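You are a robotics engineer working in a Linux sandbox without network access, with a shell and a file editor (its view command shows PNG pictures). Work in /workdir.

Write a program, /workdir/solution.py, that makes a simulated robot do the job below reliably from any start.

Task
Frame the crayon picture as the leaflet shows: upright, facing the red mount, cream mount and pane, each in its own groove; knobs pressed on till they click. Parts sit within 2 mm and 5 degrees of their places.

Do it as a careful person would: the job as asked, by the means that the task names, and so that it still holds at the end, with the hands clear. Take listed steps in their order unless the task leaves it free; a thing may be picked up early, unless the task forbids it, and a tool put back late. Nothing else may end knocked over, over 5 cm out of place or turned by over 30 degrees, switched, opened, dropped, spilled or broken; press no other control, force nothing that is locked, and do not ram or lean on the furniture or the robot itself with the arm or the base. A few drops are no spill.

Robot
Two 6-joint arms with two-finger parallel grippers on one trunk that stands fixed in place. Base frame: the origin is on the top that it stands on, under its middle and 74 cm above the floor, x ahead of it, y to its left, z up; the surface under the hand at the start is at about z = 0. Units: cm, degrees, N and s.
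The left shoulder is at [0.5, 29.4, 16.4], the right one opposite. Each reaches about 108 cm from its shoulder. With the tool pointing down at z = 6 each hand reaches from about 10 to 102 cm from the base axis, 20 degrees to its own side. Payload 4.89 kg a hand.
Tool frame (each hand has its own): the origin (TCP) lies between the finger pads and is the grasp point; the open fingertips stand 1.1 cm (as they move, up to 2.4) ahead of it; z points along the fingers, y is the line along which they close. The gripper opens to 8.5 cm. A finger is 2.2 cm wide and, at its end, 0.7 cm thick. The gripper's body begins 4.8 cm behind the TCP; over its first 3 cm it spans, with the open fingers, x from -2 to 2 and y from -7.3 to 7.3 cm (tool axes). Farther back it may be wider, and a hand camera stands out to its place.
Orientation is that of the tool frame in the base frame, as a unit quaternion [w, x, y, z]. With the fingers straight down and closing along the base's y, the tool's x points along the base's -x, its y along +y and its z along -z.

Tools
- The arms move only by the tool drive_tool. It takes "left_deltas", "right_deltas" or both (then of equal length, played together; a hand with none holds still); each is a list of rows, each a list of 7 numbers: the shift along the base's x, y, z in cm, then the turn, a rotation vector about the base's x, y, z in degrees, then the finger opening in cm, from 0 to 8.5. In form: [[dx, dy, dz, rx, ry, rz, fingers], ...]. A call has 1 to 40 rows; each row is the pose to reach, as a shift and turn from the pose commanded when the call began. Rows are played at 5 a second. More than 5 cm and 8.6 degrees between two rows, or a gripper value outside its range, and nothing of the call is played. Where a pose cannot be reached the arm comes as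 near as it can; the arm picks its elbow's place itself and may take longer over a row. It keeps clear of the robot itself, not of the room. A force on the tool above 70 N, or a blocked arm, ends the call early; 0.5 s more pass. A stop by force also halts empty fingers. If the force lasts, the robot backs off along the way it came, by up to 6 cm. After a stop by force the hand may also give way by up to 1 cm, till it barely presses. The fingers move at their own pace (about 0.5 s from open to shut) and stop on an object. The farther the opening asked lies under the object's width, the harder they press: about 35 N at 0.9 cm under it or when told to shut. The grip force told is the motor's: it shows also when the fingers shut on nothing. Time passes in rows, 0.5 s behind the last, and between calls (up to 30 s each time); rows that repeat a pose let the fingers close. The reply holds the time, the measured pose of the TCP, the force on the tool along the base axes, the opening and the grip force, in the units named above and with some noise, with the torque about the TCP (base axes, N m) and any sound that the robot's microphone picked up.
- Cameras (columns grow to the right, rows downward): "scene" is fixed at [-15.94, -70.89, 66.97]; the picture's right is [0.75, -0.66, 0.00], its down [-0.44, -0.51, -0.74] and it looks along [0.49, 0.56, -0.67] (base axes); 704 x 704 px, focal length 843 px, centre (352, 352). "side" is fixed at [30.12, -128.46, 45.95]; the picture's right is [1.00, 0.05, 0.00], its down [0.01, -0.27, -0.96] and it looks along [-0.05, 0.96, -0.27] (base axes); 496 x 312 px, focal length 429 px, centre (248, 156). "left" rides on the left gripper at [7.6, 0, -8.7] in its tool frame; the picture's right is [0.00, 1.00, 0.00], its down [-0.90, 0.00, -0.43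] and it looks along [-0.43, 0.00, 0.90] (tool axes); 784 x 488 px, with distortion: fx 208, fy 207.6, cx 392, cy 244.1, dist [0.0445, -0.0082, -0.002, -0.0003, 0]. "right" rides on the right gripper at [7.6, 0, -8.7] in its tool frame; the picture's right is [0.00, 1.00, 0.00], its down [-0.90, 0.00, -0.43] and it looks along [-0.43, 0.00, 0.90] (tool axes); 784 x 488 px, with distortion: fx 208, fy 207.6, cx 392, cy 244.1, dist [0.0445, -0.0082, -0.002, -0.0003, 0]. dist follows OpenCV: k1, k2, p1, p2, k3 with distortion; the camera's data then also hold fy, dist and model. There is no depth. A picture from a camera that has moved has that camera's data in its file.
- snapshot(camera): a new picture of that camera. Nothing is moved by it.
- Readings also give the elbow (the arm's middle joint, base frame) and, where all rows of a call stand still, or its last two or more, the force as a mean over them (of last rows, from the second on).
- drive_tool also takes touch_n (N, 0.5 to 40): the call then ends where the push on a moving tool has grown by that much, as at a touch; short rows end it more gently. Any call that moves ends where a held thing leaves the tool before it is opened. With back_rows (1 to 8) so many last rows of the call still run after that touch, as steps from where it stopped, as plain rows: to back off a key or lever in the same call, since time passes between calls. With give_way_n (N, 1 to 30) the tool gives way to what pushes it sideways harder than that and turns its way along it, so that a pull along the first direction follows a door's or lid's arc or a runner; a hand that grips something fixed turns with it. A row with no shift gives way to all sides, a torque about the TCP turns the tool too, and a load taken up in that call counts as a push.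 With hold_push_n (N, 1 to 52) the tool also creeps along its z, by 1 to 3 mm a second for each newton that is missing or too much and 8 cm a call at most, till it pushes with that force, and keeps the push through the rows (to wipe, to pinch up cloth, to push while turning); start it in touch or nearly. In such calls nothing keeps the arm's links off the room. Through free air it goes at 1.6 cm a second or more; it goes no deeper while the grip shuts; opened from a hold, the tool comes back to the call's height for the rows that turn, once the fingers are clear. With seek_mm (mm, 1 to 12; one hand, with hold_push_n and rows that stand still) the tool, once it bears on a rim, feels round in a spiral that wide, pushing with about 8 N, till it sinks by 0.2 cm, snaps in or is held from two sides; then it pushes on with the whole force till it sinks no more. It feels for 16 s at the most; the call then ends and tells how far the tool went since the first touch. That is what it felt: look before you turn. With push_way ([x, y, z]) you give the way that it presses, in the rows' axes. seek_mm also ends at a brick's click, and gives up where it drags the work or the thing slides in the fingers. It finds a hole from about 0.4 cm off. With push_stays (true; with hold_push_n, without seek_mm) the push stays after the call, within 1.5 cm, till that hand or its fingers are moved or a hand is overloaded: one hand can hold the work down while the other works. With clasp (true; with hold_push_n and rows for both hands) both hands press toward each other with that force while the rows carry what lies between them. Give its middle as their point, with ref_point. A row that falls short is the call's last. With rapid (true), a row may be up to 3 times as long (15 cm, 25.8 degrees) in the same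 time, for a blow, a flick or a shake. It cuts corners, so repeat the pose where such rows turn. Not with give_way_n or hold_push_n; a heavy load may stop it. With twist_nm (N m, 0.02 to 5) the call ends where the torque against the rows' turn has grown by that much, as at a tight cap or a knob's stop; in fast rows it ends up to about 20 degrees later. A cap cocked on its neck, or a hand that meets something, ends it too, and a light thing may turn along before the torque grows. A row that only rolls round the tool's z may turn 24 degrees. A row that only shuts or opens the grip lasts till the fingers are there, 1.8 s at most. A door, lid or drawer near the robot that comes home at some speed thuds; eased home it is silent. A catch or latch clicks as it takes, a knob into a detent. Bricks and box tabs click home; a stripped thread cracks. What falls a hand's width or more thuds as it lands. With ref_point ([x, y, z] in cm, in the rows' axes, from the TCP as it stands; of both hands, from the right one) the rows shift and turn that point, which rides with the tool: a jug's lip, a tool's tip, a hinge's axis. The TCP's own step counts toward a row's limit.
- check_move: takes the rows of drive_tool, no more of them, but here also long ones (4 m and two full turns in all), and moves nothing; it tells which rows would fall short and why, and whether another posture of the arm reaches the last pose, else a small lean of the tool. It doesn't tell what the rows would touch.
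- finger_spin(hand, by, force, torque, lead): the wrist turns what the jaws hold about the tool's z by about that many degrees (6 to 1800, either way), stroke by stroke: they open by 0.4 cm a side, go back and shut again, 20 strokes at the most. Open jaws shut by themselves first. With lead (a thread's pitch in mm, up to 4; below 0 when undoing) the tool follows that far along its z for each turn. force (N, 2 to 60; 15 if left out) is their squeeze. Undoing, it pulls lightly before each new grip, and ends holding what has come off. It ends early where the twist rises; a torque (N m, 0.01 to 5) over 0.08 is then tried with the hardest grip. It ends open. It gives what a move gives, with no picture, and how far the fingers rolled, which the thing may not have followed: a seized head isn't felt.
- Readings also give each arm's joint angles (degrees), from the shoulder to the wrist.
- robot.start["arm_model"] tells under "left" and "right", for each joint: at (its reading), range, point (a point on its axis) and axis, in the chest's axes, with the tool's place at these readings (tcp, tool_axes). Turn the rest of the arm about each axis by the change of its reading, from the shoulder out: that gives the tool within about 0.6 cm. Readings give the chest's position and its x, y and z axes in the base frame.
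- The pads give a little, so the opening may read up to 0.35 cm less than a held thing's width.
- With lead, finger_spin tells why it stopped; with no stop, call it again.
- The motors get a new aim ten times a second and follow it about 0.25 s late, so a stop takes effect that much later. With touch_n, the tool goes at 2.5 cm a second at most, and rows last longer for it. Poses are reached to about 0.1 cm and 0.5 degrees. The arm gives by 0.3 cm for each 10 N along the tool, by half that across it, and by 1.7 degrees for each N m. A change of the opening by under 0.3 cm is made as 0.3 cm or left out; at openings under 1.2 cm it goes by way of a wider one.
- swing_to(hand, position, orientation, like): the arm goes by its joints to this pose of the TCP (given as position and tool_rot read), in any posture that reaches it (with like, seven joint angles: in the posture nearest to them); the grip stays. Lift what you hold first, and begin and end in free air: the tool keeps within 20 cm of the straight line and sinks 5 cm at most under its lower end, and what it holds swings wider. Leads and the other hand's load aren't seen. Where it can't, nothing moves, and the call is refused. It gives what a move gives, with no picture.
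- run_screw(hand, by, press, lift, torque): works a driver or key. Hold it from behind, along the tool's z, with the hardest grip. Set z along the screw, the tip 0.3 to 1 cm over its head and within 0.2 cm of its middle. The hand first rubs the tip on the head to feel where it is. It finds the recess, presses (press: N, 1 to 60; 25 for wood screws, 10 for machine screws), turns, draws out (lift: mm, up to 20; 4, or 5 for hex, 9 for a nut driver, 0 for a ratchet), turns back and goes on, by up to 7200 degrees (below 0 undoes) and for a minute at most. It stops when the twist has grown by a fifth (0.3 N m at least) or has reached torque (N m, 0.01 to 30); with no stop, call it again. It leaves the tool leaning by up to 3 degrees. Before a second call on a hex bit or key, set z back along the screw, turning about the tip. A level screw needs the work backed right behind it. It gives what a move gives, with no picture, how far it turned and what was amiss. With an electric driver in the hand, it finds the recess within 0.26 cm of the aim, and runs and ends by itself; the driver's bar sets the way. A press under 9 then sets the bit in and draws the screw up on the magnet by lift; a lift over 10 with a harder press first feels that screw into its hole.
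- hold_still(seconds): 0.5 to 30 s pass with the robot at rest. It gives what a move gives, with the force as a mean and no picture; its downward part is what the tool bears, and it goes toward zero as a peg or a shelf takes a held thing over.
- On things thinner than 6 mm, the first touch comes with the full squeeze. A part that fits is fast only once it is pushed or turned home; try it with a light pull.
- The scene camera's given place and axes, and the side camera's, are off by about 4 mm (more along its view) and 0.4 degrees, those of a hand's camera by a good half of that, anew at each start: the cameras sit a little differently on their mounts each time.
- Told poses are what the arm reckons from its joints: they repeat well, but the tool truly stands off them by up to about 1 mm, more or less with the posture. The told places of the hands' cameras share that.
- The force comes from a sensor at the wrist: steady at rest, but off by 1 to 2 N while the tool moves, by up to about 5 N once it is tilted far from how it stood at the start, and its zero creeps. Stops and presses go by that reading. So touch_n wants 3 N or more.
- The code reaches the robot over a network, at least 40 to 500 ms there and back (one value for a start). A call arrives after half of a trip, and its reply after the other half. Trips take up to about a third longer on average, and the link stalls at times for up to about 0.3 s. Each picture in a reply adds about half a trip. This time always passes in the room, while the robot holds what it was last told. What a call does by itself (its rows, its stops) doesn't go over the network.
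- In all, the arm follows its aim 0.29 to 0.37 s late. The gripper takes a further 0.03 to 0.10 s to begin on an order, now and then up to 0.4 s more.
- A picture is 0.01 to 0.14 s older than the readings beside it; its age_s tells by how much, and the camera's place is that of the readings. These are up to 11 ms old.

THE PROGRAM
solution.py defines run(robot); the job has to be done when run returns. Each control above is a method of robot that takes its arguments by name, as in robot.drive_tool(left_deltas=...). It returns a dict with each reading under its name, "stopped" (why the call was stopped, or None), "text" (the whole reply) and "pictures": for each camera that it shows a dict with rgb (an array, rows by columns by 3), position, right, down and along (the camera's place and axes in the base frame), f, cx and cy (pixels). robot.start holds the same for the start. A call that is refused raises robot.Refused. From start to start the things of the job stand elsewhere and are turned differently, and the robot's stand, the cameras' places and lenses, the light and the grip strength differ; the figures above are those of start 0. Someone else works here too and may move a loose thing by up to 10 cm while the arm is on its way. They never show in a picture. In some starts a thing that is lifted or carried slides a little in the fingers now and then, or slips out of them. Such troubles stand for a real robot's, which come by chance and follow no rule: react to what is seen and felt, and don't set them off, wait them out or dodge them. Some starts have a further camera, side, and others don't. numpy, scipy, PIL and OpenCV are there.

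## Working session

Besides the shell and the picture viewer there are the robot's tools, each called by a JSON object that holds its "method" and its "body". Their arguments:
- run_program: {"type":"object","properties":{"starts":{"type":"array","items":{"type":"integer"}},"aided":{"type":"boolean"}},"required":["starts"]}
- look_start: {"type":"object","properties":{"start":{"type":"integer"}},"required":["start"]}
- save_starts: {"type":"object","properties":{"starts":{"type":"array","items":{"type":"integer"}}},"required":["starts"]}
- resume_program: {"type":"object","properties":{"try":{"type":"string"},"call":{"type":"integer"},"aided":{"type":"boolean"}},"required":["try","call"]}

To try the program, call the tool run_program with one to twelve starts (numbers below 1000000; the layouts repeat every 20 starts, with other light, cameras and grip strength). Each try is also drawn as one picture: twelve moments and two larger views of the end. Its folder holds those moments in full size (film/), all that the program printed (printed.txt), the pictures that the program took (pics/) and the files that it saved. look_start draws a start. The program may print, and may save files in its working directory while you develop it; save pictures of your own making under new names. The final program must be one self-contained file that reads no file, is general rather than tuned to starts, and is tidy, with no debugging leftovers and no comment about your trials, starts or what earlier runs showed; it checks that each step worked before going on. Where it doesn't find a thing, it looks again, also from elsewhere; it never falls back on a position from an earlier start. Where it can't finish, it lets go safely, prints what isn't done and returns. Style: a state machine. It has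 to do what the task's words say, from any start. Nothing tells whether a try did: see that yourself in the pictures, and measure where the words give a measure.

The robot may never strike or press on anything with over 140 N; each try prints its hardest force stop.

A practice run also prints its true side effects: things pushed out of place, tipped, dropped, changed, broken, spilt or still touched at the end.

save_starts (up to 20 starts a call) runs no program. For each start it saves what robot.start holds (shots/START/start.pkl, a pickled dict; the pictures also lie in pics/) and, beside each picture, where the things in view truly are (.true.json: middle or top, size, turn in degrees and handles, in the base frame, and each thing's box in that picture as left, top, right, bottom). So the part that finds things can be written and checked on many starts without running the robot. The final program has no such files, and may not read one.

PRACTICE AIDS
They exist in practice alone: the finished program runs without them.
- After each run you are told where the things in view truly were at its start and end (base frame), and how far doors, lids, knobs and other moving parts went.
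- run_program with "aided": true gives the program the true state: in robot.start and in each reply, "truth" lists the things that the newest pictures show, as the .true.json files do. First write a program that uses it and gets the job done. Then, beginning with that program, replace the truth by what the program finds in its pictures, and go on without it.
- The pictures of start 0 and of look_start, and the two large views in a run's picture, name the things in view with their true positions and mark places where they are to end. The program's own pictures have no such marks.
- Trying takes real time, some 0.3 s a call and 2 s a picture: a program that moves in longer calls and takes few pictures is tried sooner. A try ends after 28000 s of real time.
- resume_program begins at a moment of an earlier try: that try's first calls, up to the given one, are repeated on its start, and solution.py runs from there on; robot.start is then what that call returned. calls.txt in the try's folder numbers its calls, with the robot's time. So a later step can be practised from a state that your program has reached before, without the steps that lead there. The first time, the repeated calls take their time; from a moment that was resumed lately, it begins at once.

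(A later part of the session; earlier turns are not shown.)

```bash
cd /workdir && cat src/f_rig.py src/g_scout.py
```

```text
# --------------------------------------------------------------------------
# Moving and looking
# --------------------------------------------------------------------------

ROOM_MARGIN, LOAD_MARGIN, OWN_MARGIN, ARM_MARGIN = 1.2, 0.5, 4.3, 4.0
FARTHEST_X = 68.0
DOWN = turn(y=180)
PARKING = ((46, 33, 40), (52, 38, 42), (54, 46, 44), (44, 52, 42), (40, 28, 46), (30, 62, 42))


def split_pose(pose):
    """A tool pose as x, y, z, the two parts of its swing from straight down, and its yaw."""
    axis = np.cross(-UP, pose[:3, 2])
    swing = axis[:2] / max(np.linalg.norm(axis), 1e-9) * np.degrees(np.arccos(np.clip(-pose[2, 2], -1, 1)))
    return np.r_[pose[:3, 3], swing, yaw_of(turn(*-swing) @ pose @ inverse(DOWN))]


def join_pose(values):
    return rigid(values[:3]) @ turn(*values[3:5]) @ turn(z=values[5]) @ DOWN


def strides(waypoints, shift_step, turn_step):
    """Tool poses along a chain of split poses, easing in and out of each leg."""
    poses = []
    for start, end in zip(waypoints, waypoints[1:]):
        size = max(np.linalg.norm((end - start)[:3]) / shift_step,
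                   (np.linalg.norm((end - start)[3:5]) + abs(end[5] - start[5])) / turn_step)
        if size > 1e-3:
            speeds = np.r_[0.5, np.ones(int(size)), 0.5]
            poses += [join_pose(start + (end - start) * t) for t in np.cumsum(speeds) / speeds.sum()]
    return poses


class Rig:
    """The robot with its latest readings, and what is known of the things around it."""

    def __init__(self, robot):
        self.robot, self.reading, self.things = robot, robot.start, []
        self.mounts = {hand: Unknown(CAMERA_MOUNT) for hand in HANDS}
        self.grips = {hand: min(self.opening(hand), 8.5) for hand in HANDS}
        self.shoulders = {hand: np.add(robot.start["arm_model"][hand]["point"][0], robot.start["chest position"])
                          for hand in HANDS}

    # Readings

    def tool(self, hand):
        w, x, y, z = self.reading[hand + "_tool_rot"]
        return rigid(self.reading[hand + "_position"], Rotation.from_quat([x, y, z, w]).as_matrix())

    def tools(self):
        return {hand: self.tool(hand) for hand in HANDS}

    def opening(self, hand):
        return self.reading[hand + "_grip_width"]

    def force(self, hand):
        return np.array(self.reading[hand + "_ft_force"])

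    def load(self, hand):
        return next((thing for thing in self.things if thing.parent == hand), None)

    def look(self, hand):
        picture = self.robot.snapshot(camera=hand)["pictures"][hand]
        axes = Rotation.from_matrix(np.c_[picture["right"], picture["down"], picture["along"]]).as_matrix()
        tools = self.tools()
        tools[hand][:3, :3] = axes @ CAMERA_MOUNT[:3, :3].T
        return View(picture, hand, tools, {h: self.opening(h) for h in HANDS}, self.mounts[hand])

    # Plain moves

    def rows(self, hand, poses, start):
        return [[float(v) for v in (*(pose[:3, 3] - start[:3, 3]), *rotvec(pose[:3, :3] @ start[:3, :3].T),
                                    self.grips[hand])] for pose in poses]

    def drive(self, hand, poses, grip=None, **options):
        """Play the poses; returns why the robot stopped early, or None."""
        if grip is not None:
            self.grips[hand] = grip
        poses, start = list(poses) + [poses[-1]], self.tool(hand)
        while poses:
            turned = [np.linalg.norm(gap(start, pose)[3:]) > 160 for pose in poses[:40]]
            count = turned.index(True) if any(turned) else len(turned)
            self.reading = self.robot.drive_tool(**{hand + "_deltas": self.rows(hand, poses[:count], start)}, **options)
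            if self.reading["stopped"]:
                return self.reading["stopped"]
            poses, start = poses[count:], poses[count - 1]
        return None

    def straight(self, hand, goal, step=1.5, **options):
        """Go in a straight line, step cm a row."""
        start, end = split_pose(self.tool(hand)), split_pose(goal)
        end[5] = start[5] + wrap(end[5] - start[5])
        return self.drive(hand, strides([start, end], step, 4) or [goal], **options)

    def settle(self, hand, goal, point=(0, 0, 0)):
        """Take out the little by which a move misses its goal, at a point given in the tool frame."""
        for _ in range(6):
            tool = self.tool(hand)
            miss = carry(goal, point) - carry(tool, point)
            if np.abs(gap(tool, goal)[3:]).max() > 0.5:
                self.straight(hand, goal)
            elif np.abs(miss * (1, 1, 0.4)).max() > 0.05:
                self.drive(hand, [shift(*0.7 * miss) @ tool])
            else:
                break

    def lower(self, hand, depth, step, force):
        """Go straight down, step cm a row; True if a touch of that force ended the move."""
        count = int(np.ceil(max(depth, 0.01) / step))
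        poses = [shift(z=-depth * (row + 1) / count) @ self.tool(hand) for row in range(count)]
        return self.drive(hand, poses, touch_n=force) is not None

    def lift(self, hand, height, step=1.0, **options):
        return self.straight(hand, shift(z=height) @ self.tool(hand), step, **options)

    def set_grip(self, hand, opening):
        self.drive(hand, [self.tool(hand)] * 3, opening)

    # Moves that keep clear of things

    def posture(self, hand, tool=None, opening=None):
        return Posture(self.shoulders[hand], self.tool(hand) if tool is None else tool,
                       self.opening(hand) if opening is None else opening)

    def others(self, hand):
        """Spheres over the other arm and what it holds."""
        other, load = OTHER[hand], self.load(OTHER[hand])
        posture = self.posture(other)
        held = [place_spheres(load.world(self.tools()), load.shape.spheres())] if load else []
        return np.vstack([posture.spheres, posture.pads] + held)

    def clearance(self, hand, tool, opening, others, load=None, working_on=None):
        """The room to spare (cm) with the tool at a pose; load is spheres in the tool frame.

        With working_on, that thing and the finger pads are left out: they are meant to touch.
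        """
        posture = self.posture(hand, tool, opening)
        if not posture.reached:
            return -99.0
        body = posture.spheres if working_on else np.vstack([posture.spheres, posture.pads])
        spare = [posture.own_gap() - OWN_MARGIN, FARTHEST_X - (body[:, 0] + body[:, 3]).max()]
        moving = body[4:] + (0, 0, 0, ROOM_MARGIN)
        if load is not None:
            load = place_spheres(tool, load)
            spare.append(sphere_gap(load, posture.root) - 2.0)
            moving, body = np.vstack([moving, load + (0, 0, 0, LOAD_MARGIN)]), np.vstack([body, load])
        if others is not None:
            spare.append(sphere_gap(body, others) - ARM_MARGIN)
        spare.append((moving[:, 2] - moving[:, 3]).min())
        spare += [box_gap(moving, thing.world(), thing.shape.bulk) for thing in self.things
                  if thing is not working_on and thing.parent not in HANDS]
        return min(spare)

    def route(self, hand, goal, opening=None):
        """A chain of split poses that leads the hand clear of everything to goal, or None."""
        opening = max(self.opening(hand), opening or 0)
        others, thing = self.others(hand), self.load(hand)
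        load = place_spheres(thing.pose, thing.shape.spheres()) if thing else None
        start, end = split_pose(self.tool(hand)), split_pose(goal)
        first, last = self.posture(hand), self.posture(hand, goal)
        side = np.sign(self.shoulders[hand][1])
        sweep = side * (last.heading - first.heading) - (last.roll - first.roll)
        end[5] = start[5] + sweep + wrap(end[5] - start[5] - sweep)

        def spare(pose):
            return self.clearance(hand, pose, opening, others, load)

        if spare(goal) < -0.6:
            return None
        least = min(0.0, spare(goal), max(spare(self.tool(hand)), -4.0)) - 0.1
        chance = np.random.default_rng(1)
        chains = [[start, end]]
        heights = [max(start[2], end[2]) + rise for rise in (0, 4, 8, 13, 19, 26)]
        for height in heights:
            chains.append([start, np.r_[start[:2], height, start[3:]], np.r_[end[:2], height, end[3:]], end])
        for index in range(40):
            _, up, over, _ = chains[1 + index % len(heights)]
            via = (up + over) / 2 + chance.normal(0, 1, 6) * (10, 10, 3, 8, 8, 20)
            chains.append([start, up, via, over, end] if index % 3 else [start, via, end])
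        for chain in chains:
            poses = strides(chain, 1.5, 6)
            order = np.argsort(np.arange(len(poses)) % 5, kind="stable")
            if all(spare(poses[i]) >= least for i in order):
                return chain
        return None

    def travel(self, hand, goal, grip=None):
        """Go to a pose through free air; False if there is no clear way."""
        chain = self.route(hand, goal, grip)
        if chain is None:
            return False
        pace = (2.5, 6.0) if self.load(hand) else (4.0, 8.0)
        stopped = self.drive(hand, strides(chain, *pace) or [goal], grip)
        off = gap(self.tool(hand), goal)
        if stopped or np.linalg.norm(off[:3]) > 0.6 or np.linalg.norm(off[3:]) > 2:
            raise Trouble(f"the {hand} arm did not arrive ({stopped or 'it fell short'})")
        return True

    def travel_to_any(self, hand, goals, grip=None):
        return any(self.travel(hand, goal, grip) for goal in goals)

    def park(self, hand, keep_off=()):
        """Take a hand out of the way, and off the other arm's postures that are to come."""
        side = np.sign(self.shoulders[hand][1])
        others = np.vstack([self.others(hand)] + [posture.spheres for posture in keep_off])
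        poses = [hand_pose((x, side * y, z), 0) for x, y, z in PARKING]
        poses = [pose for pose in poses if self.clearance(hand, pose, 8.5, None) > 0]
        poses.sort(key=lambda pose: -min(sphere_gap(self.posture(hand, pose).spheres, others), 9))
        if not self.travel_to_any(hand, poses):
            raise Trouble(f"the {hand} arm has no clear way aside")

    def vantages(self, hand, points, facings, distance, keep_off=None):
        """Clear poses, best first, whose camera sees all the points from about one of the facings."""
        chance, count, centre = np.random.default_rng(2), 12000, np.mean(points, axis=0)
        facings = np.array(facings, float) / np.linalg.norm(facings, axis=1, keepdims=True)
        wanted = facings[chance.integers(len(facings), size=count)]
        ways = wanted + chance.normal(0, 1, (count, 3)) * chance.uniform(0.05, 0.5, (count, 1))
        ways /= np.linalg.norm(ways, axis=1, keepdims=True)
        ranges = distance * chance.uniform(0.9, 1.5, count)
        swings = chance.normal(0, 1, (count, 3)) * (1, 1, 0) * chance.uniform(0, 30, (count, 1))
        yaws = chance.uniform(-180, 180, (count, 1)) * UP
        axes = (Rotation.from_rotvec(swings, degrees=True) * Rotation.from_rotvec(yaws, degrees=True)).as_matrix()
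        axes = axes @ DOWN[:3, :3]
        eyes = centre + ways * ranges[:, None]
        seen = (np.array(points)[None] - eyes[:, None]) @ (axes @ CAMERA_MOUNT[:3, :3])
        across, down = (seen[..., i] / np.maximum(seen[..., 2], 1e-6) for i in (0, 1))
        fits = np.all((np.abs(across) < 1.2) & (down > -0.95) & (down < 0.08), axis=1)
        cost = (np.degrees(np.arccos(np.clip(np.sum(ways * wanted, 1), -1, 1))) + 40 * ranges / distance
                + 0.3 * np.linalg.norm(swings, axis=1) + 10 * np.abs(across).max(1))
        others = self.others(hand) if keep_off is None else keep_off
        order = np.flatnonzero(fits)[np.argsort(cost[fits])]
        found = 0
        for index in order[:1500]:
            pose = rigid(eyes[index] - axes[index] @ CAMERA_MOUNT[:3, 3], axes[index])
            if abs(self.posture(hand, pose).roll) < 150 and self.clearance(hand, pose, self.opening(hand), others) > 1.5:
                yield pose
                found += 1
                if found == 8:
                    return


# --------------------------------------------------------------------------
# Keeping track of the things
# --------------------------------------------------------------------------

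LEVEL = np.array([1, 1, 0, 0, 0, 0.0])
TURNED = np.array([0, 0, 0, 0, 0, 1.0])
POSTURE_ERROR = np.array([0.08, 0.08, 0.08, 0.1, 0.1, 0.1])
OVERVIEWS = (((42, 32, 38, 0), (38, 8, 38, 0)), ((36, 24, 42, 0), (46, 14, 36, -40)), ((48, 34, 44, 25), (32, 4, 42, 0)))


class Lost(Trouble):
    """A thing is not where it was last seen."""

    def __init__(self, thing):
        super().__init__(f"the {thing.name} is not where it was")
        self.thing = thing


def face_points(heights, half=6.0):
    return grid(np.linspace(-half, half, 9), 0, heights)


class Scout:
    """Looks for the things with the hands' cameras."""

    def __init__(self, rig):
        self.rig, self.rounds = rig, 0

    def overview(self):
        """Pictures of the whole table, from other places each time."""
        rig, views = self.rig, []
        for hand in HANDS:
            if not rig.things:
                rig.lift(hand, max(38 - rig.tool(hand)[2, 3], 0), 4)
            rig.park(hand)
        for hand, side in zip(HANDS, (1, -1)):
            for x, y, z, yaw in OVERVIEWS[self.rounds % len(OVERVIEWS)]:
                rig.travel(hand, hand_pose((x, side * y, z), side * yaw))
                views.append(rig.look(hand))
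                views[-1].offset.expect(POSTURE_ERROR)
            rig.park(hand)
        self.rounds += 1
        return views

    def look_at(self, hand, points, facings, distance):
        """A list with a picture of the points from about one of the facings, if the hand can get there."""
        if not self.rig.travel_to_any(hand, self.rig.vantages(hand, points, facings, distance)):
            return []
        view = self.rig.look(hand)
        view.offset.expect(POSTURE_ERROR)
        return [view]

    def fit(self, thing, views, sigma, spread):
        """Fit a thing where it was or, if clearly better, within spread; returns a score from 0 to 1."""
        things, starts, fits = self.rig.things, [thing.pose], []
        search(thing, views, things, spread)
        for start, bonus in zip(starts + [thing.pose], (0.04, 0)):
            thing.pose = start
            thing.expect(sigma)
            fits.append((refine([thing], views, things)[0] + bonus, thing.pose, start))
        _, thing.pose, thing.guess = max(fits, key=lambda fit: fit[0])
        return refine([thing], views, things, (0.8,))[0] * min(2 * looks_right(thing, views, things), 1)

    def track(self, thing, views, sigma, spread, least=0.4):
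        """Bring a thing's pose up to date."""
        before = thing.pose
        if self.fit(thing, views, sigma, spread) < least:
            thing.pose = before
            raise Lost(thing)

    def sightings(self, name, top, yaws, count, rest=np.eye(4)):
        """Things of one shape anywhere on the table, as pairs of a score and the thing, best first."""
        found = [Thing(name, pose) for pose in top.candidates(SHAPES[name], rest, yaws, count)]
        scores = [self.fit(thing, top.views, LEVEL + 3 * TURNED, LEVEL + 4 * TURNED) for thing in found]
        return sorted(((s, t) for s, t in zip(scores, found) if s > 0.42), key=lambda pair: -pair[0])

    def survey(self):
        """Find the foot, the leaflet and the two boards with what they bear."""
        self.rig.things = []
        top = TopView(self.overview())
        found = {name: self.sightings(name, top, np.arange(*span, 3), count) for name, span, count in
                 (("foot", (0, 180), 3), ("leaflet", (-45, 46), 2), ("board", (0, 180), 6))}
        for name, sightings in found.items():
            if not sightings:
                raise Trouble(f"no {name} is to be seen")
        boards = [(score, Thing("board", board.pose @ turn(z=yaw))) for score, board in found["board"] for yaw in (0, 180)]

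        def cradled(board):
            return [Thing(name, pose, board) for name, pose in CRADLES]

        def slotted(board):
            return [Thing("pane", pose, board) for pose in SLOTS]

        def parts_score(score, board):
            return score * np.mean([looks_right(part, top.views, []) for part in cradled(board)])

        def sheets_score(score, board):
            for sheet in (sheets := slotted(board)):
                sheet.expect((0.2, 0.1, 0, 3, 0, 0))
            return score * np.mean(refine(sheets, top.views, []))

        parts_board = max(boards, key=lambda pair: parts_score(*pair))[1]
        boards = [pair for pair in boards if np.linalg.norm(gap(pair[1].pose, parts_board.pose)[:3]) > 22]
        if not boards:
            raise Trouble("only one board is to be seen")
        sheet_board = max(boards, key=lambda pair: sheets_score(*pair))[1]
        self.rig.things = [found["foot"][0][1], found["leaflet"][0][1], parts_board, sheet_board,
                           *cradled(parts_board), *slotted(sheet_board)]

    def calibrate(self, hand, foot):
        """Find how a camera sits on its hand, from pictures of the foot at several turns and heights."""
        rig, views = self.rig, []
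        side = np.sign(rig.shoulders[hand][1])
        rig.park(OTHER[hand], [rig.posture(hand, hand_pose(foot.pose[:3, 3] + (0, 0, 20), 0))])
        for yaw, height in ((80, 22), (0, 12), (-90, 24), (-160, 14)):
            goals = [hand_pose((*foot.pose[:2, 3], height + rise), side * yaw) @ shift(x=-4) for rise in (0, 4, 8, 13)]
            if rig.travel_to_any(hand, goals):
                views.append(rig.look(hand))
        if len(views) < 3:
            raise Trouble("the foot cannot be looked at from enough sides")
        for view in views:
            view.offset.expect(POSTURE_ERROR / 2)
        mount = rig.mounts[hand]
        mount.pose = CAMERA_MOUNT
        mount.expect((0.3, 0.3, 0.3, 0.4, 0.4, 0.4))
        fitted = [thing for thing in rig.things if thing.name in ("foot", "board")]
        for thing in fitted:
            thing.expect((0.5, 0.5, 0.03, 0, 0, 1))
        refine(fitted, views, rig.things, (4, 3, 2, 1.2, 0.8))
        mount.expect(np.zeros(6))
        if min(Trace(view, foot, rig.things, 6).support() for view in views) < 0.4:
            raise Lost(foot)

    def name_sheets(self, sheets):
        """Tell the four sheets apart by their looks, and give each the picture's facing."""
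        rig, board, views = self.rig, sheets[0].parent, []
        hand = "left" if board.pose[1, 3] > 0 else "right"
        corners = carry(board.pose, grid((-8.5, 8.5), (-10.5, 8.1), 12))
        for side in (1, -1):
            views += self.look_at(hand, corners, [board.pose[:3, :3] @ (0, side, 1.1)], 24)
        if not views:
            raise Trouble("the sheets cannot be looked at")
        self.track(board, views, 0.5 * LEVEL + TURNED, LEVEL + 2 * TURNED)
        for sheet in sheets:
            self.track(sheet, views, (0.2, 0.1, 0.04, 2, 0, 0.5), (0.3, 0.2, 0, 5, 0, 0), least=0.25)

        def share(colour, sheet, points, seen=views):
            return colour_share(colour, sheet, points, seen, []) or 0.0

        def drawing(sheet, side):
            """Sky on the upper part of one face; a face that is not seen counts as neither way."""
            seen = [v for v in views if side * inverse(v.seen(sheet))[1, 3] > 4]
            return share("sky", sheet, face_points((9.5, 10.2, 10.9)), seen) if seen else 0.2

        def framed(sheet):
            window = Thing("cream mount", sheet.pose, board)
            window.shape = Shape(window.shape.lines)
            return support(window, [Trace(view, window, [], 6) for view in views])

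        scores = [(1 - share("wood", s, face_points((3, 4.5, 6))) + max(drawing(s, 1), drawing(s, -1)) - framed(s),
                   3 * share("red", s, face_points(11.4)), 2 * framed(s), 0) for s in sheets]
        names = max(itertools.permutations(range(4)), key=lambda order: sum(s[i] for s, i in zip(scores, order)))
        picture = sheets[names.index(0)]
        facing = 0 if drawing(picture, 1) > drawing(picture, -1) else 180
        for sheet, index in zip(sheets, names):
            sheet.name, sheet.shape, sheet.pose = SHEETS[index], SHAPES[SHEETS[index]], sheet.pose @ turn(z=facing)
```

```bash
cd /workdir && cat src/h_job.py; cat build.py; cat devsrc/log.py; cat lg.sh; cat dev.py
```

```text
# --------------------------------------------------------------------------
# The job
# --------------------------------------------------------------------------

@dataclass
class Handling:
    """How one kind of part is taken and put in. Heights count from the part's seat."""
    hand: str        # the hand that suits it best
    width: float     # between the finger pads
    hold: float      # height on the part of the fingers' lowest corner
    leans: tuple     # leans of the wrist to choose from
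    yaws: tuple      # turns of the part, or of the hand on it, that come to the same
    hover: float     # height at which it is measured and aimed
    entry: float     # height at which it enters its opening
    push: float      # force that takes it home
    play: tuple      # how far it may sit from where the hand meant to have it


POST = Handling("right", 3.6, 10.6, (0, 10, 20), (0, 180), 3.2, SOCKET_DEPTH, 15, (0.15, 0.03, 0.08, 0.2, 1, 0.4))
SHEET = Handling("left", 0.2, SHEET_TOP - 1.4, (0, 10, 20, 28, 35, 42), (0, 180), 16.4,
                 POST_TOP - SOCKET_DEPTH - 0.05, 4, (0.4, 0.03, 0.2, 0.5, 1.5, 0.5))
RAIL = Handling("right", 3.6, 0.0, (0, 10, 20), (0, 180), 4.4, PEG_TOP - POST_TOP, 12, (0.2, 0.03, 0.1, 0.4, 1, 0.4))
KNOB = Handling("right", 2.2, 0.25, (0, 10, 20), tuple(range(0, 360, 30)), 3.0, PEG_TOP - POST_TOP - RAIL_TOP, 36,
                (0.12, 0.04, 0.08, 0, 0, 0))
HANDLING = {"post": POST, "rail": RAIL, "knob": KNOB, **dict.fromkeys(SHEETS, SHEET)}

FOOT_SIGMA, FOOT_SPREAD = (0.3, 0.3, 0.08, 0.05, 0.05, 0.7), (0.7, 0.7, 0, 0, 0, 2)
SEATED_SIGMA = (0.05, 0.05, 0.03, 0.15, 0.15, 0.5)
SLIDES = np.array([1, 0, 1, 0, 1, 0])
MOST_TROUBLES = 7


class State(Enum):
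    SURVEY, CALIBRATE, IDENTIFY, PLAN, APPROACH, GRASP, CARRY, ALIGN, INSERT, RELEASE, VERIFY, RECOVER, \
        INSPECT, RETIRE, DONE = range(15)


def grasp_pose(handling, lean):
    """The tool's pose on a part, closing along the part's y, with the pads' ends over its middle."""
    tip, angle = fingertip(handling.width), np.radians(lean)
    height = handling.hold + 1.1 * abs(np.sin(angle))
    return hand_pose((0, 0, height), 0, lean) @ shift(z=-tip) @ shift(x=0)


def release_height(name):
    """A sheet is let go above its neighbour, which leaves no room for a finger."""
    return SHEET_TOP - SHEET.hold + 0.2 if name in SHEETS[1:] else 0.0


class Job:
    """The state machine: each state is a method that returns the next state."""

    def __init__(self, robot):
        self.rig = Rig(robot)
        self.scout = Scout(self.rig)
        self.foot = self.part = self.hand = self.grasp_on_part = self.trouble = None
        self.mounted, self.front, self.spin, self.troubles = [], 1, 0, 0

    def run(self):
        state = State.SURVEY
        while state is not State.DONE:
            try:
                state = getattr(self, state.name.lower())()
            except (Trouble, self.rig.robot.Refused) as trouble:
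                print(f"{state.name.lower()}: {trouble}")
                self.trouble, state = trouble, State.DONE if state is State.RETIRE else State.RECOVER

    # Where the parts belong

    def seat(self, index, spin, front):
        """The pose on the foot of the part with that place in the order."""
        name = ORDER[index]
        if name == "post":
            return turn(z=180 * index) @ shift(-SOCKET_X, 0, FOOT_TOP - SOCKET_DEPTH)
        first, second = (post.pose for post in self.mounted[:2])
        if name == "knob":
            peg = carry((first, second)[index % 2], (PEG_X, 0, POST_TOP + RAIL_TOP))
            return flat(*peg, spin)
        x, y, z = (PEG_X, 0, POST_TOP) if name == "rail" else (0.4, front * GROOVES[SHEETS.index(name)], POST_TOP)
        start, end = carry(first, (x, y, z)), carry(second, (x, -y, z))
        middle, yaw = (start + end) / 2, np.degrees(np.arctan2(*(end - start)[1::-1]))
        return flat(*middle[:2], middle[2] if name == "rail" else GROOVE_END, yaw + spin)

    def tool_over_seat(self, height):
        """The tool's pose that has the held part at a height over its seat."""
        seat = self.foot.pose @ self.seat(len(self.mounted), self.spin, self.front)
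        return shift(z=height) @ seat @ inverse(self.part.pose)

    def height(self):
        """How far the held part is over its seat."""
        return self.rig.tool(self.hand)[2, 3] - self.tool_over_seat(0)[2, 3]

    def handling(self):
        return HANDLING[self.part.name]

    # Finding everything

    def survey(self):
        self.scout.survey()
        self.foot = self.rig.things[0]
        return State.CALIBRATE

    def calibrate(self):
        for hand in HANDS[::-1]:
            self.scout.calibrate(hand, self.foot)
        return State.IDENTIFY

    def identify(self):
        self.rig.park("right")
        self.scout.name_sheets([thing for thing in self.rig.things if thing.name in SHEETS])
        return State.PLAN

    # Taking a part

    def plan(self):
        """Choose the next part, and a grasp that is clear both where it lies and where it goes."""
        rig, index = self.rig, len(self.mounted)
        if index == len(ORDER):
            return State.INSPECT
        name, handling = ORDER[index], HANDLING[ORDER[index]]
        spins = {"post": (0,), "knob": handling.yaws}.get(name, (0, 180))
        toward_robot = 0 if self.foot.pose[0, 1] < 0 else 180
        usual = toward_robot if name == "picture" else 0 if self.front > 0 else 180
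        parts = [thing for thing in rig.things if thing.name == name and thing not in self.mounted]
        leans = sorted({sign * lean for lean in handling.leans for sign in (1, -1)})

        def spare(hand, tool, part, rises):
            rooms = [rig.clearance(hand, shift(z=rise) @ tool, handling.width + 2.4, None, working_on=part) for rise in rises]
            return min(rooms) if abs(rig.posture(hand, tool).roll) < 165 else -99

        options = []
        for hand, part, yaw, lean in itertools.product(HANDS, parts, handling.yaws, leans):
            cost = 30 * (hand != handling.hand) + abs(lean) + 4 * (lean < 0) + 3 * (name == "post" and yaw == 0)
            if options and cost > min(option[0] for option in options):
                continue
            grasp = turn(z=yaw) @ grasp_pose(handling, lean)
            room = spare(hand, part.world() @ grasp, part, (0, 5))
            for spin in spins if room > 0 else ():
                front = (1 if spin == 0 else -1) if name == "picture" else self.front
                tool = self.foot.pose @ self.seat(index, spin, front) @ grasp
                least = min(room, spare(hand, tool, part, (release_height(name), handling.hover)), 1.5)
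                rolls = sum(abs(rig.posture(hand, pose).roll) for pose in (part.world() @ grasp, tool))
                if least > 0:
                    total = cost + 6 * (1.5 - least) + rolls / 60 + 12 * (name in SHEETS and spin != usual)
                    options.append((total, hand, part, grasp, spin, front))
        if not options:
            raise Trouble(f"there is no clear grasp for the {name}")
        _, self.hand, self.part, self.grasp_on_part, self.spin, self.front = min(options, key=lambda option: option[0])
        if name == "knob":
            own_turn = turn(z=split_pose(self.grasp_on_part)[5])
            self.part.pose, self.grasp_on_part = self.part.pose @ own_turn, inverse(own_turn) @ self.grasp_on_part
            self.spin += yaw_of(own_turn)
        return State.APPROACH

    def approach(self):
        """Come down around the part, looking at it on the way."""
        rig, hand, part, handling = self.rig, self.hand, self.part, self.handling()
        seat = self.foot.pose @ self.seat(len(self.mounted), self.spin, self.front)
        rig.park(OTHER[hand], [rig.posture(hand, pose @ self.grasp_on_part) for pose in (part.world(), seat)])
        over = max(box[1, 2] for box in part.shape.bulk) - handling.hold + 2.0
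        if not rig.travel(hand, shift(z=over) @ part.world() @ self.grasp_on_part, handling.width + 2.4):
            raise Trouble(f"there is no clear way to the {part.name}")
        views = [rig.look(hand)]
        if part.parent:
            self.scout.track(part.parent, views, 0.5 * LEVEL + TURNED, LEVEL + 2 * TURNED)
        sigma, spread = {"post": ((0.2, 0.2, 0.05, 0.3, 0.3, 2), (0.5, 0.5, 0, 0, 0, 5)),
                         "rail": ((0.3, 0.2, 0.05, 0, 0.1, 1), (0.8, 0.5, 0, 0, 0, 3)),
                         "knob": ((0.3, 0.3, 0.03, 0, 0, 0), (0.8, 0.8, 0, 0, 0, 0))
                         }.get(part.name, ((0.1, 0.1, 0.03, 2, 0, 0.7), (0, 0.3, 0, 4, 0, 1.5)))
        self.scout.track(part, views, sigma, spread, least=0.3)
        rig.straight(hand, shift(z=over) @ part.world() @ self.grasp_on_part)
        if rig.straight(hand, part.world() @ self.grasp_on_part, 0.5, touch_n=5):
            raise Trouble(f"the fingers met something at the {part.name}")
        views[0].offset.expect(POSTURE_ERROR / 3)
        views.append(rig.look(hand))
        part.expect(sigma)
        refine([part], views, rig.things)
        if Trace(views[-1], part, rig.things, 6).support() < 0.25:
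            raise Lost(part)
        rig.settle(hand, part.world() @ self.grasp_on_part)
        return State.GRASP

    def grasp(self):
        rig, hand, part = self.rig, self.hand, self.part
        rig.set_grip(hand, max(self.handling().width + 0.5, 1.2))
        rig.set_grip(hand, 0)
        part.pose, part.parent = inverse(self.grasp_on_part), hand
        part.pivot = shift(z=self.handling().hold + 1)
        self.check_hold()
        if rig.lift(hand, 2.0, 0.4, touch_n=15) or rig.lift(hand, 2.5):
            raise Trouble(f"the {part.name} did not come free")
        return State.CARRY

    def check_hold(self):
        width, opening = self.handling().width, self.rig.opening(self.hand)
        if not width - 0.45 < opening < width + 0.25:
            raise Trouble(f"the fingers do not have the {self.part.name}")

    # Putting it in

    def carry(self):
        """Bring the part over its seat, and the other hand's camera beside it."""
        rig, hand, handling = self.rig, self.hand, self.handling()
        if not rig.travel(hand, self.tool_over_seat(handling.hover)):
            raise Trouble(f"there is no clear way for the {self.part.name}")
        self.check_hold()
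        seat = self.tool_over_seat(0) @ self.part.pose
        points = {"post": grid(0, 0, (1.6, 9)), "rail": grid((-10.6, 10.6), 0, (0, 4)),
                  "knob": grid(0, 0, (0, 4))}.get(self.part.name, grid((-9, 9), 0, (12, 19)))
        ways = grid((-0.8, 0.8), (-0.6, 0.6), 0.6) if handling is KNOB else grid(0, (-1, 1), 0.7)
        postures = [rig.posture(hand, self.tool_over_seat(height), handling.width + 2.4)
                    for height in np.linspace(0, handling.hover + 3, 4)]
        keep_off = np.vstack([rig.others(OTHER[hand])] + [np.vstack([p.spheres, p.pads]) for p in postures])
        vantages = rig.vantages(OTHER[hand], carry(seat, points), ways @ seat[:3, :3].T, 20, keep_off)
        rig.travel_to_any(OTHER[hand], vantages)
        return State.ALIGN

    def both_views(self):
        views = [self.rig.look(hand) for hand in (self.hand, OTHER[self.hand])]
        views[1].offset.expect(2 * POSTURE_ERROR)
        return views

    def measure(self):
        """Fit the frame and the held part to a picture of each camera."""
        rig, part, views = self.rig, self.part, self.both_views()
        self.scout.track(self.foot, views, FOOT_SIGMA, FOOT_SPREAD)
        play = np.array(self.handling().play)
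        meant = inverse(self.grasp_on_part) @ part.pivot
        part.pose = meant @ nudge(gap(meant, part.pose @ part.pivot) * SLIDES) @ inverse(part.pivot)
        self.scout.track(part, views, play, 5 * play * SLIDES, least=0.3)
        near = [thing for thing in self.mounted if thing.name not in SHEETS]
        for thing in near:
            thing.expect(SEATED_SIGMA)
        refine([self.foot, part] + near, views, rig.things)

    def align(self):
        """Steer the part onto the line of its seat, and down that line to just short of its opening."""
        rig, hand, handling = self.rig, self.hand, self.handling()
        for _ in range(4):
            self.measure()
            goal = self.tool_over_seat(handling.hover)
            off = gap(rig.tool(hand) @ self.part.pose, goal @ self.part.pose)
            if np.linalg.norm(off[:3]) < 0.4 and np.linalg.norm(off[3:]) < 1.2:
                break
            rig.straight(hand, goal)
        rig.settle(hand, goal, self.part.pose[:3, 3])
        goal = self.tool_over_seat(handling.entry + 0.4)
        if rig.lower(hand, self.height() - handling.entry - 0.4, 0.25, 3):
            raise Trouble(f"the {self.part.name} touched something on its way down")
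        rig.settle(hand, goal, self.part.pose[:3, 3])
        return State.INSERT

    def insert(self):
        rig, hand, handling = self.rig, self.hand, self.handling()
        light = min(handling.push, 12)
        touched = rig.lower(hand, self.height() - handling.entry + 0.9, 0.08, light)
        if not touched and handling is not KNOB:
            touched = rig.lower(hand, self.height() - release_height(self.part.name) - 0.3, 0.3, light)
        if touched and self.height() > handling.entry - 0.35 or touched and handling is SHEET:
            raise Trouble(f"the {self.part.name} did not go in")
        if release_height(self.part.name):
            rig.lower(hand, self.height() - release_height(self.part.name), 0.15, light)
        else:
            rig.lower(hand, self.height() + 0.3 + 0.045 * handling.push, 0.08, handling.push)
        return State.RELEASE

    def release(self):
        rig, hand, part = self.rig, self.hand, self.part
        rig.set_grip(hand, self.handling().width + 1.6)
        part.pose, part.parent = self.seat(len(self.mounted), self.spin, self.front), self.foot
        part.pivot = np.eye(4)
        rig.lift(hand, max(box[1, 2] for box in part.shape.bulk) - self.handling().hold + 3.5)
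        return State.VERIFY

    def verify(self):
        rig, part, views = self.rig, self.part, self.both_views()
        self.scout.track(self.foot, views, FOOT_SIGMA, FOOT_SPREAD)
        seat = part.pose
        sigma = np.array([0.15, 0.15, 0.3, 0.5, 0.5, 1]) * ((1, 1, 1, 0, 0, 0) if part.name == "knob" else 1)
        self.scout.track(part, views, sigma, (0, 0, 1.0, 0, 0, 0), least=0.25)
        off = gap(seat, part.pose)
        if np.linalg.norm(off[:3]) > 0.5 or np.linalg.norm(off[3:]) > 4:
            raise Trouble(f"the {part.name} is not in its place")
        self.mounted.append(part)
        self.troubles = 0
        return State.PLAN

    # Trouble, and the end

    def recover(self):
        return State.RETIRE

    def inspect(self):
        return State.RETIRE

    def retire(self):
        for hand in HANDS:
            self.rig.park(hand)
        return State.DONE


def run(robot):
    Job(robot).run()
import glob,sys
src=''.join(open(f).read() for f in sorted(glob.glob('/workdir/src/*.py')))
for f in sys.argv[1:]: src+='\n\n'+open('/workdir/devsrc/'+f+'.py').read()
compile(src,'solution.py','exec')
open('/workdir/solution.py','w').write(src)
print(len(src.splitlines()),'lines')
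import pickle, time as _time, copy as _copy, traceback as _tb
np.set_printoptions(precision=2,suppress=True,linewidth=200)
_L=open('log.txt','w'); _VIEWS=[]; _FITS=[]; _JOB=[None]
def _log(*a):
    t=_JOB[0].rig.reading['time_s'] if _JOB[0] else 0
    print('%6.1f'%t,*a,file=_L,flush=True)
def _six(p): return np.r_[p[:3,3],rotvec(p[:3,:3])]
def _wrap(cls,name,after=None,before=None):
    f=getattr(cls,name)
    def g(self,*a,**k):
        b=before(self,*a,**k) if before else None
        r=f(self,*a,**k)
        if after: after(self,r,b,*a,**k)
        return r
    setattr(cls,name,g)
def _state(name):
    f=getattr(Job,name)
    def g(self):
        _log('==',name.upper(),self.part.name if self.part else '',self.hand or '','call',_N[0],'cpu %.0f'%_time.process_time())
        try: return f(self)
        except Trouble as e: _log('!! TROUBLE',e); raise
    setattr(Job,name,g)
for _s in State:
    if _s.name!='DONE': _state(_s.name.lower())
def _looked(self,v,b,hand):
    v.id=len(_VIEWS); v.call=_N[0]
    _VIEWS.append(({'png':cv2.imencode('.png',v.rgb.astype(np.uint8))[1],'f':v.focal[0],'fy':v.focal[1],'cx':v.centre[0]+.5,'cy':v.centre[1]+.5,'dist':v.dist},hand,v.tools,v.openings))
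_wrap(Rig,'look',_looked)
def _snap(views,things,fitted):
    al=list(things)+[t for t in fitted if t not in things]
    for t in list(al):
        if isinstance(t.parent,Thing) and t.parent not in al: al.append(t.parent)
    return dict(views=[(v.id,v.offset.pose.copy(),v.mount.pose.copy()) for v in views],
        things=[(t.name,t.pose.copy(),al.index(t.parent) if isinstance(t.parent,Thing) else t.parent,t.pivot.copy()) for t in al],fitted=[al.index(t) for t in fitted])
_refine=refine; _QUIET=[False]
def refine(fitted,views,things,*a,**k):
    before=[t.pose.copy() for t in fitted]
    r=_refine(fitted,views,things,*a,**k)
    if things and not _QUIET[0]:
        _FITS.append(_snap(views,things,fitted))
        if len(fitted)>1: _log('  joint#%d'%(len(_FITS)-1),[v.id for v in views],' | '.join('%s %.2f %s'%(t.name,s,gap(b@t.pivot,t.pose@t.pivot)) for t,s,b in zip(fitted,r,before)),'off',_six(views[-1].offset.pose))
    return r
def _fitted(self,r,b,thing,views,*a,**k):
    if self.rig.things: _log('  fit#%d'%(len(_FITS)-1),thing.name,[v.id for v in views],'%.2f'%r,'moved',gap(b@thing.pivot,thing.pose@thing.pivot))
_wrap(Scout,'fit',_fitted,lambda self,t,*a,**k:t.pose.copy())
def _drove(self,r,b,hand,poses,grip=None,**o):
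    tx=self.reading['text']; snd=[l for l in tx.split('\n') if 'sound' in l.lower() or 'microph' in l.lower() or 'heard' in l.lower()]
    if o or r or snd or len(poses)==3 and grip is not None:
        j=_JOB[0]; h='rel %s'%gap(j.tool_over_seat(0)@j.part.pose,self.tool(hand)@j.part.pose) if j.part is not None and j.part.parent==hand else 'miss %s'%gap(poses[-1],self.tool(hand))
        _log('  drive',hand,o,h,'F',self.force(hand),'open %.2f'%self.opening(hand),'STOP '+str(r)[:90] if r else '',snd or '')
_wrap(Rig,'drive',_drove)
_wrap(Job,'plan',lambda s,r,b:s.part and _log('  plan',s.hand,s.part.name,'grasp',split_pose(s.grasp_on_part),'spin',s.spin,'front',s.front))
_wrap(Scout,'calibrate',lambda s,r,b,h,f:_log('  mount',h,gap(CAMERA_MOUNT,s.rig.mounts[h].pose),'foot',_six(f.pose)))
_wrap(Scout,'survey',lambda s,r,b:_log('  found',[(t.name,_six(t.pose)[[0,1,5]].round(1).tolist()) for t in s.rig.things[:4]]))
_wrap(Scout,'name_sheets',lambda s,r,b,sh:_log('  sheets',[(t.name,_six(t.pose)[[0,1,5]].round(1).tolist()) for t in sh]))
_N=[0]
class _Count:
    def __init__(s,r): s.r=r; s.start=r.start; s.Refused=r.Refused; s.T=open('texts.txt','w')
    def __getattr__(s,n):
        f=getattr(s.r,n)
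        def g(**k):
            _N[0]+=1; o=f(**k)
            if n!='snapshot': print(_N[0],n,{a:b for a,b in k.items() if 'deltas' not in a},o['text'],file=s.T,flush=True)
            return o
        return g
def run(robot):
    job=_JOB[0]=Job(_Count(robot))
    try: job.run()
    except Exception: _log(_tb.format_exc()); raise
    finally:
        pickle.dump((_VIEWS,_FITS),open('fits.pkl','wb'))
        print('mounted',len(job.mounted))
#!/bin/bash
# usage: lg.sh run [from-regex] [to-regex]
d=$(ls -d /workdir/runs/*$1 | tail -1)
sed -n "/${2:-SURVEY}/,/${3:-NOTHING}/p" $d/log.txt | grep -v "drive.*{} miss" | sed 's/  */ /g; s/\[ /[/g; s/-0\. /0 /g; s/0\. /0 /g; s/STOP stopped in row/STOP/; s/ hand): the force on the tool changed by as much as was asked.*/) touch/' | cut -c1-${W:-190}
import pickle,glob,json,os
src=''.join(open(f).read() for f in sorted(glob.glob('/workdir/src/*.py')))
open('/workdir/tmp/all.py','w').write(src)
exec(compile(src,'/workdir/tmp/all.py','exec'))
np.set_printoptions(precision=3,suppress=True,linewidth=200)
def camT(c):
    M=np.c_[c['right'],c['down'],c['along']]
    return rigid(c['position'],Rotation.from_matrix(M).as_matrix())
def qT(p,q): return rigid(p,Rotation.from_quat([q[1],q[2],q[3],q[0]]).as_matrix())
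def overlay(view,fitted,things=(),scale=2,crop=None,width=1.5):
    im=cv2.resize(view.rgb[...,::-1].astype(np.uint8),None,fx=scale,fy=scale,interpolation=cv2.INTER_CUBIC)
    pts=[]
    for th in fitted:
        t=Trace(view,th,things,6)
        if not len(t.points): continue
        a,w=t.match(width)
        for o,n,ww in zip(t.origin,t.normal,w):
            p=(o+0.5)*scale-0.5; d=np.array([n[1],-n[0]])*scale*0.8
            cv2.line(im,tuple(((p-d)*16).astype(int).tolist()),tuple(((p+d)*16).astype(int).tolist()),(0,255,0) if ww>0.4 else (0,0,255),1,cv2.LINE_AA,4)
        pts.append(t.origin)
    if crop=='auto' and pts:
        P=np.vstack(pts); lo=np.maximum(P.min(0)-15,0).astype(int); hi=(P.max(0)+15).astype(int); crop=(*lo,*hi)
    if crop is not None and crop!='auto': im=im[int(crop[1]*scale):int(crop[3]*scale),int(crop[0]*scale):int(crop[2]*scale)]
    return im
def tile(ims,cols,out='/workdir/tmp/a.png',size=None):
    if size:
        ims=[cv2.resize(i,None,fx=min(size[0]/i.shape[1],size[1]/i.shape[0]),fy=min(size[0]/i.shape[1],size[1]/i.shape[0]),interpolation=cv2.INTER_AREA) for i in ims]
    H=max(i.shape[0] for i in ims);W=max(i.shape[1] for i in ims)
    ims=[cv2.copyMakeBorder(i,0,H-i.shape[0],0,W-i.shape[1],0) for i in ims]
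    while len(ims)%cols: ims.append(np.zeros_like(ims[0]))
    cv2.imwrite(out,np.vstack([np.hstack(ims[r:r+cols]) for r in range(0,len(ims),cols)]))
def fitdims(make,x0,things_of,views,iters=6,width=1.0,others=()):
    """joint fit of shape dimensions (numeric) and poses"""
    x=np.array(x0,float)
    for it in range(iters):
        sh=make(x)
        for t in things_of: t.shape=sh
        refine(things_of,views,list(things_of)+list(others),(width,))
        unk=list(things_of)+[v.offset for v in views]+list({id(v.mount):v.mount for v in views}.values())
        unk=[u for u in unk if u.sigma.any()]
        sig=np.concatenate([u.sigma for u in unk]); free=sig>0
        J=[];A=[];W=[]
        for v in views:
            for th in things_of:
                th.shape=sh
                t=Trace(v,th,list(things_of)+list(others),6)
                if not len(t.points): continue
                eye=inverse(v.seen(th))[:3,3]
                E=sh.edges(eye); e=E[t.edge]; al=np.linalg.norm(t.points-e[:,0],axis=1)/np.linalg.norm(e[:,1]-e[:,0],axis=1)
                cols=[]
                for k in range(len(x)):
                    x2=x.copy();x2[k]+=1e-5;E2=make(x2).edges(eye)
                    if len(E2)!=len(E): cols.append(np.zeros(len(al)));continue
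                    e2=E2[t.edge];p2=e2[:,0]+(e2[:,1]-e2[:,0])*al[:,None]
                    c=np.sum((v.pixels(carry(v.seen(th),p2))-t.origin)*t.normal,1)*1e5
                    cols.append(np.where(np.abs(c)<500,c,0))
                a,w=t.match(width)
                J.append(np.c_[t.slopes(unk)[:,free],np.array(cols).T]);A.append(a);W.append(w*t.weight/0.49)
        J=np.vstack(J);A=np.concatenate(A);W=np.concatenate(W)
        off=np.r_[np.concatenate([gap(u.guess,u.pose) for u in unk])[free],np.zeros(len(x))]
        pr=np.r_[sig[free]**-2,np.full(len(x),10.)]
        N=J.T@(J*W[:,None])+np.diag(pr); st=np.linalg.solve(N,J.T@(W*A)-off*pr)
        x+=st[-len(x):]; s=np.zeros(len(sig)); s[free]=st[:-len(x)]
        for u,o in zip(unk,s.reshape(-1,6)): u.pose=u.pose@nudge(o)
    print('dims',x,'sd',np.sqrt(np.diag(np.linalg.inv(N)))[-len(x):],'rms',np.sqrt(np.average(A**2,weights=W)))
    return x
def truth_things(T):
    out=[]
    for t in T:
        n,c,y=t['name'],t['centre'],t['yaw']; z=t['foot_top_z'][0]
        if 'foot' in n: out.append(Thing('foot',flat(c[0],c[1],0,y)))
        elif 'post' in n: out.append(Thing('post',flat(c[0],c[1],z,y)))
        elif 'rail' in n: out.append(Thing('rail',flat(c[0],c[1],z,y)))
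        elif 'knob' in n: out.append(Thing('knob',flat(c[0],c[1],z,y)))
        elif 'board' in n: out.append(Thing('board',flat(c[0],c[1],0,y)))
        elif 'leaflet' in n: out.append(Thing('leaflet',flat(c[0],c[1],0,y+90)@shift(-9.65)))
        else:
            k='red mount' if 'red' in n else 'cream mount' if 'cream' in n else 'pane' if 'pane' in n else 'picture'
            out.append(Thing(k,flat(*c,y)@turn(x=-t['tilt'])@shift(z=-6.04)))
    return out
def load_start(i):
    s=pickle.load(open(f'/workdir/shots/{i}/start.pkl','rb')); T={}
    for f in sorted(glob.glob(f'/workdir/shots/{i}/pics/*.true.json')):
        for t in json.load(open(f))['things']: T[(t['name'],tuple(t['centre']))]=t
    tools={h:qT(s[h+'_position'],s[h+'_tool_rot']) for h in HANDS}
    V={h:View(s['pictures'][h],h,tools,{h:8.5 for h in HANDS},Unknown(CAMERA_MOUNT)) for h in HANDS}
    return s,truth_things(T.values()),V
def load_views(d):
    out,truth=pickle.load(open(d+'/views.pkl','rb'))
    m={h:Unknown(CAMERA_MOUNT) for h in HANDS}
    n=int(d.split('start')[-1])%20
    return [View(p,h,t,o,m[h]) for p,h,t,o in out],load_start(n)[1]

class Run:
    def __init__(s,d):
        s.d=d if '/' in d else glob.glob('/workdir/runs/*'+d)[-1]
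        s.V,s.F=pickle.load(open(s.d+'/fits.pkl','rb'))
    def view(s,i,off=None,mount=CAMERA_MOUNT):
        p,h,t,o=s.V[i]; p=dict(p); p['rgb']=cv2.imdecode(p['png'],1)
        v=View(p,h,t,o,Unknown(mount)); v.id=i
        if off is not None: v.offset=Unknown(off)
        return v
    def fit(s,k):
        f=s.F[k]; V=[s.view(*v) for v in f['views']]
        T=[Thing(n,p) for n,p,_,_ in f['things']]
        for t,(_,_,par,piv) in zip(T,f['things']): t.parent=T[par] if isinstance(par,int) else par; t.pivot=piv
        return V,T,[T[i] for i in f['fitted']]
    def show(s,ks,scale=2,crop='auto',cols=2,size=(780,490)):
        ims=[]
        for k in ks:
            V,T,Fi=s.fit(k); ims+=[overlay(v,Fi,T,scale,crop) for v in V]
        tile(ims,cols,size=size)
class Fake:
    class Refused(Exception): pass
    def __init__(s,tools=None,openings=None):
        s.T=dict(tools or {'left':hand_pose((46,33,40),0),'right':hand_pose((46,-33,40),0)}); s.O=dict(openings or {'left':8.5,'right':8.5})
        s.start=s.read(); s.start['arm_model']={'left':{'point':[[6,42,0]]},'right':{'point':[[6,-42,0]]}}; s.start['chest position']=[0,0,16.4]
    def read(s):
        r={'stopped':None,'text':'','time_s':0}
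        for h in HANDS:
            q=Rotation.from_matrix(s.T[h][:3,:3]).as_quat(); r[h+'_position']=list(s.T[h][:3,3]); r[h+'_tool_rot']=[q[3],*q[:3]]; r[h+'_grip_width']=s.O[h]; r[h+'_ft_force']=[0,0,0]
        return r
    def drive_tool(s,**k):
        for h in HANDS:
            if h+'_deltas' in k:
                row=k[h+'_deltas'][-1]; s.T[h]=rigid(s.T[h][:3,3]+row[:3],turn(*row[3:6])[:3,:3]@s.T[h][:3,:3]); s.O[h]=row[6]
        return s.read()
```

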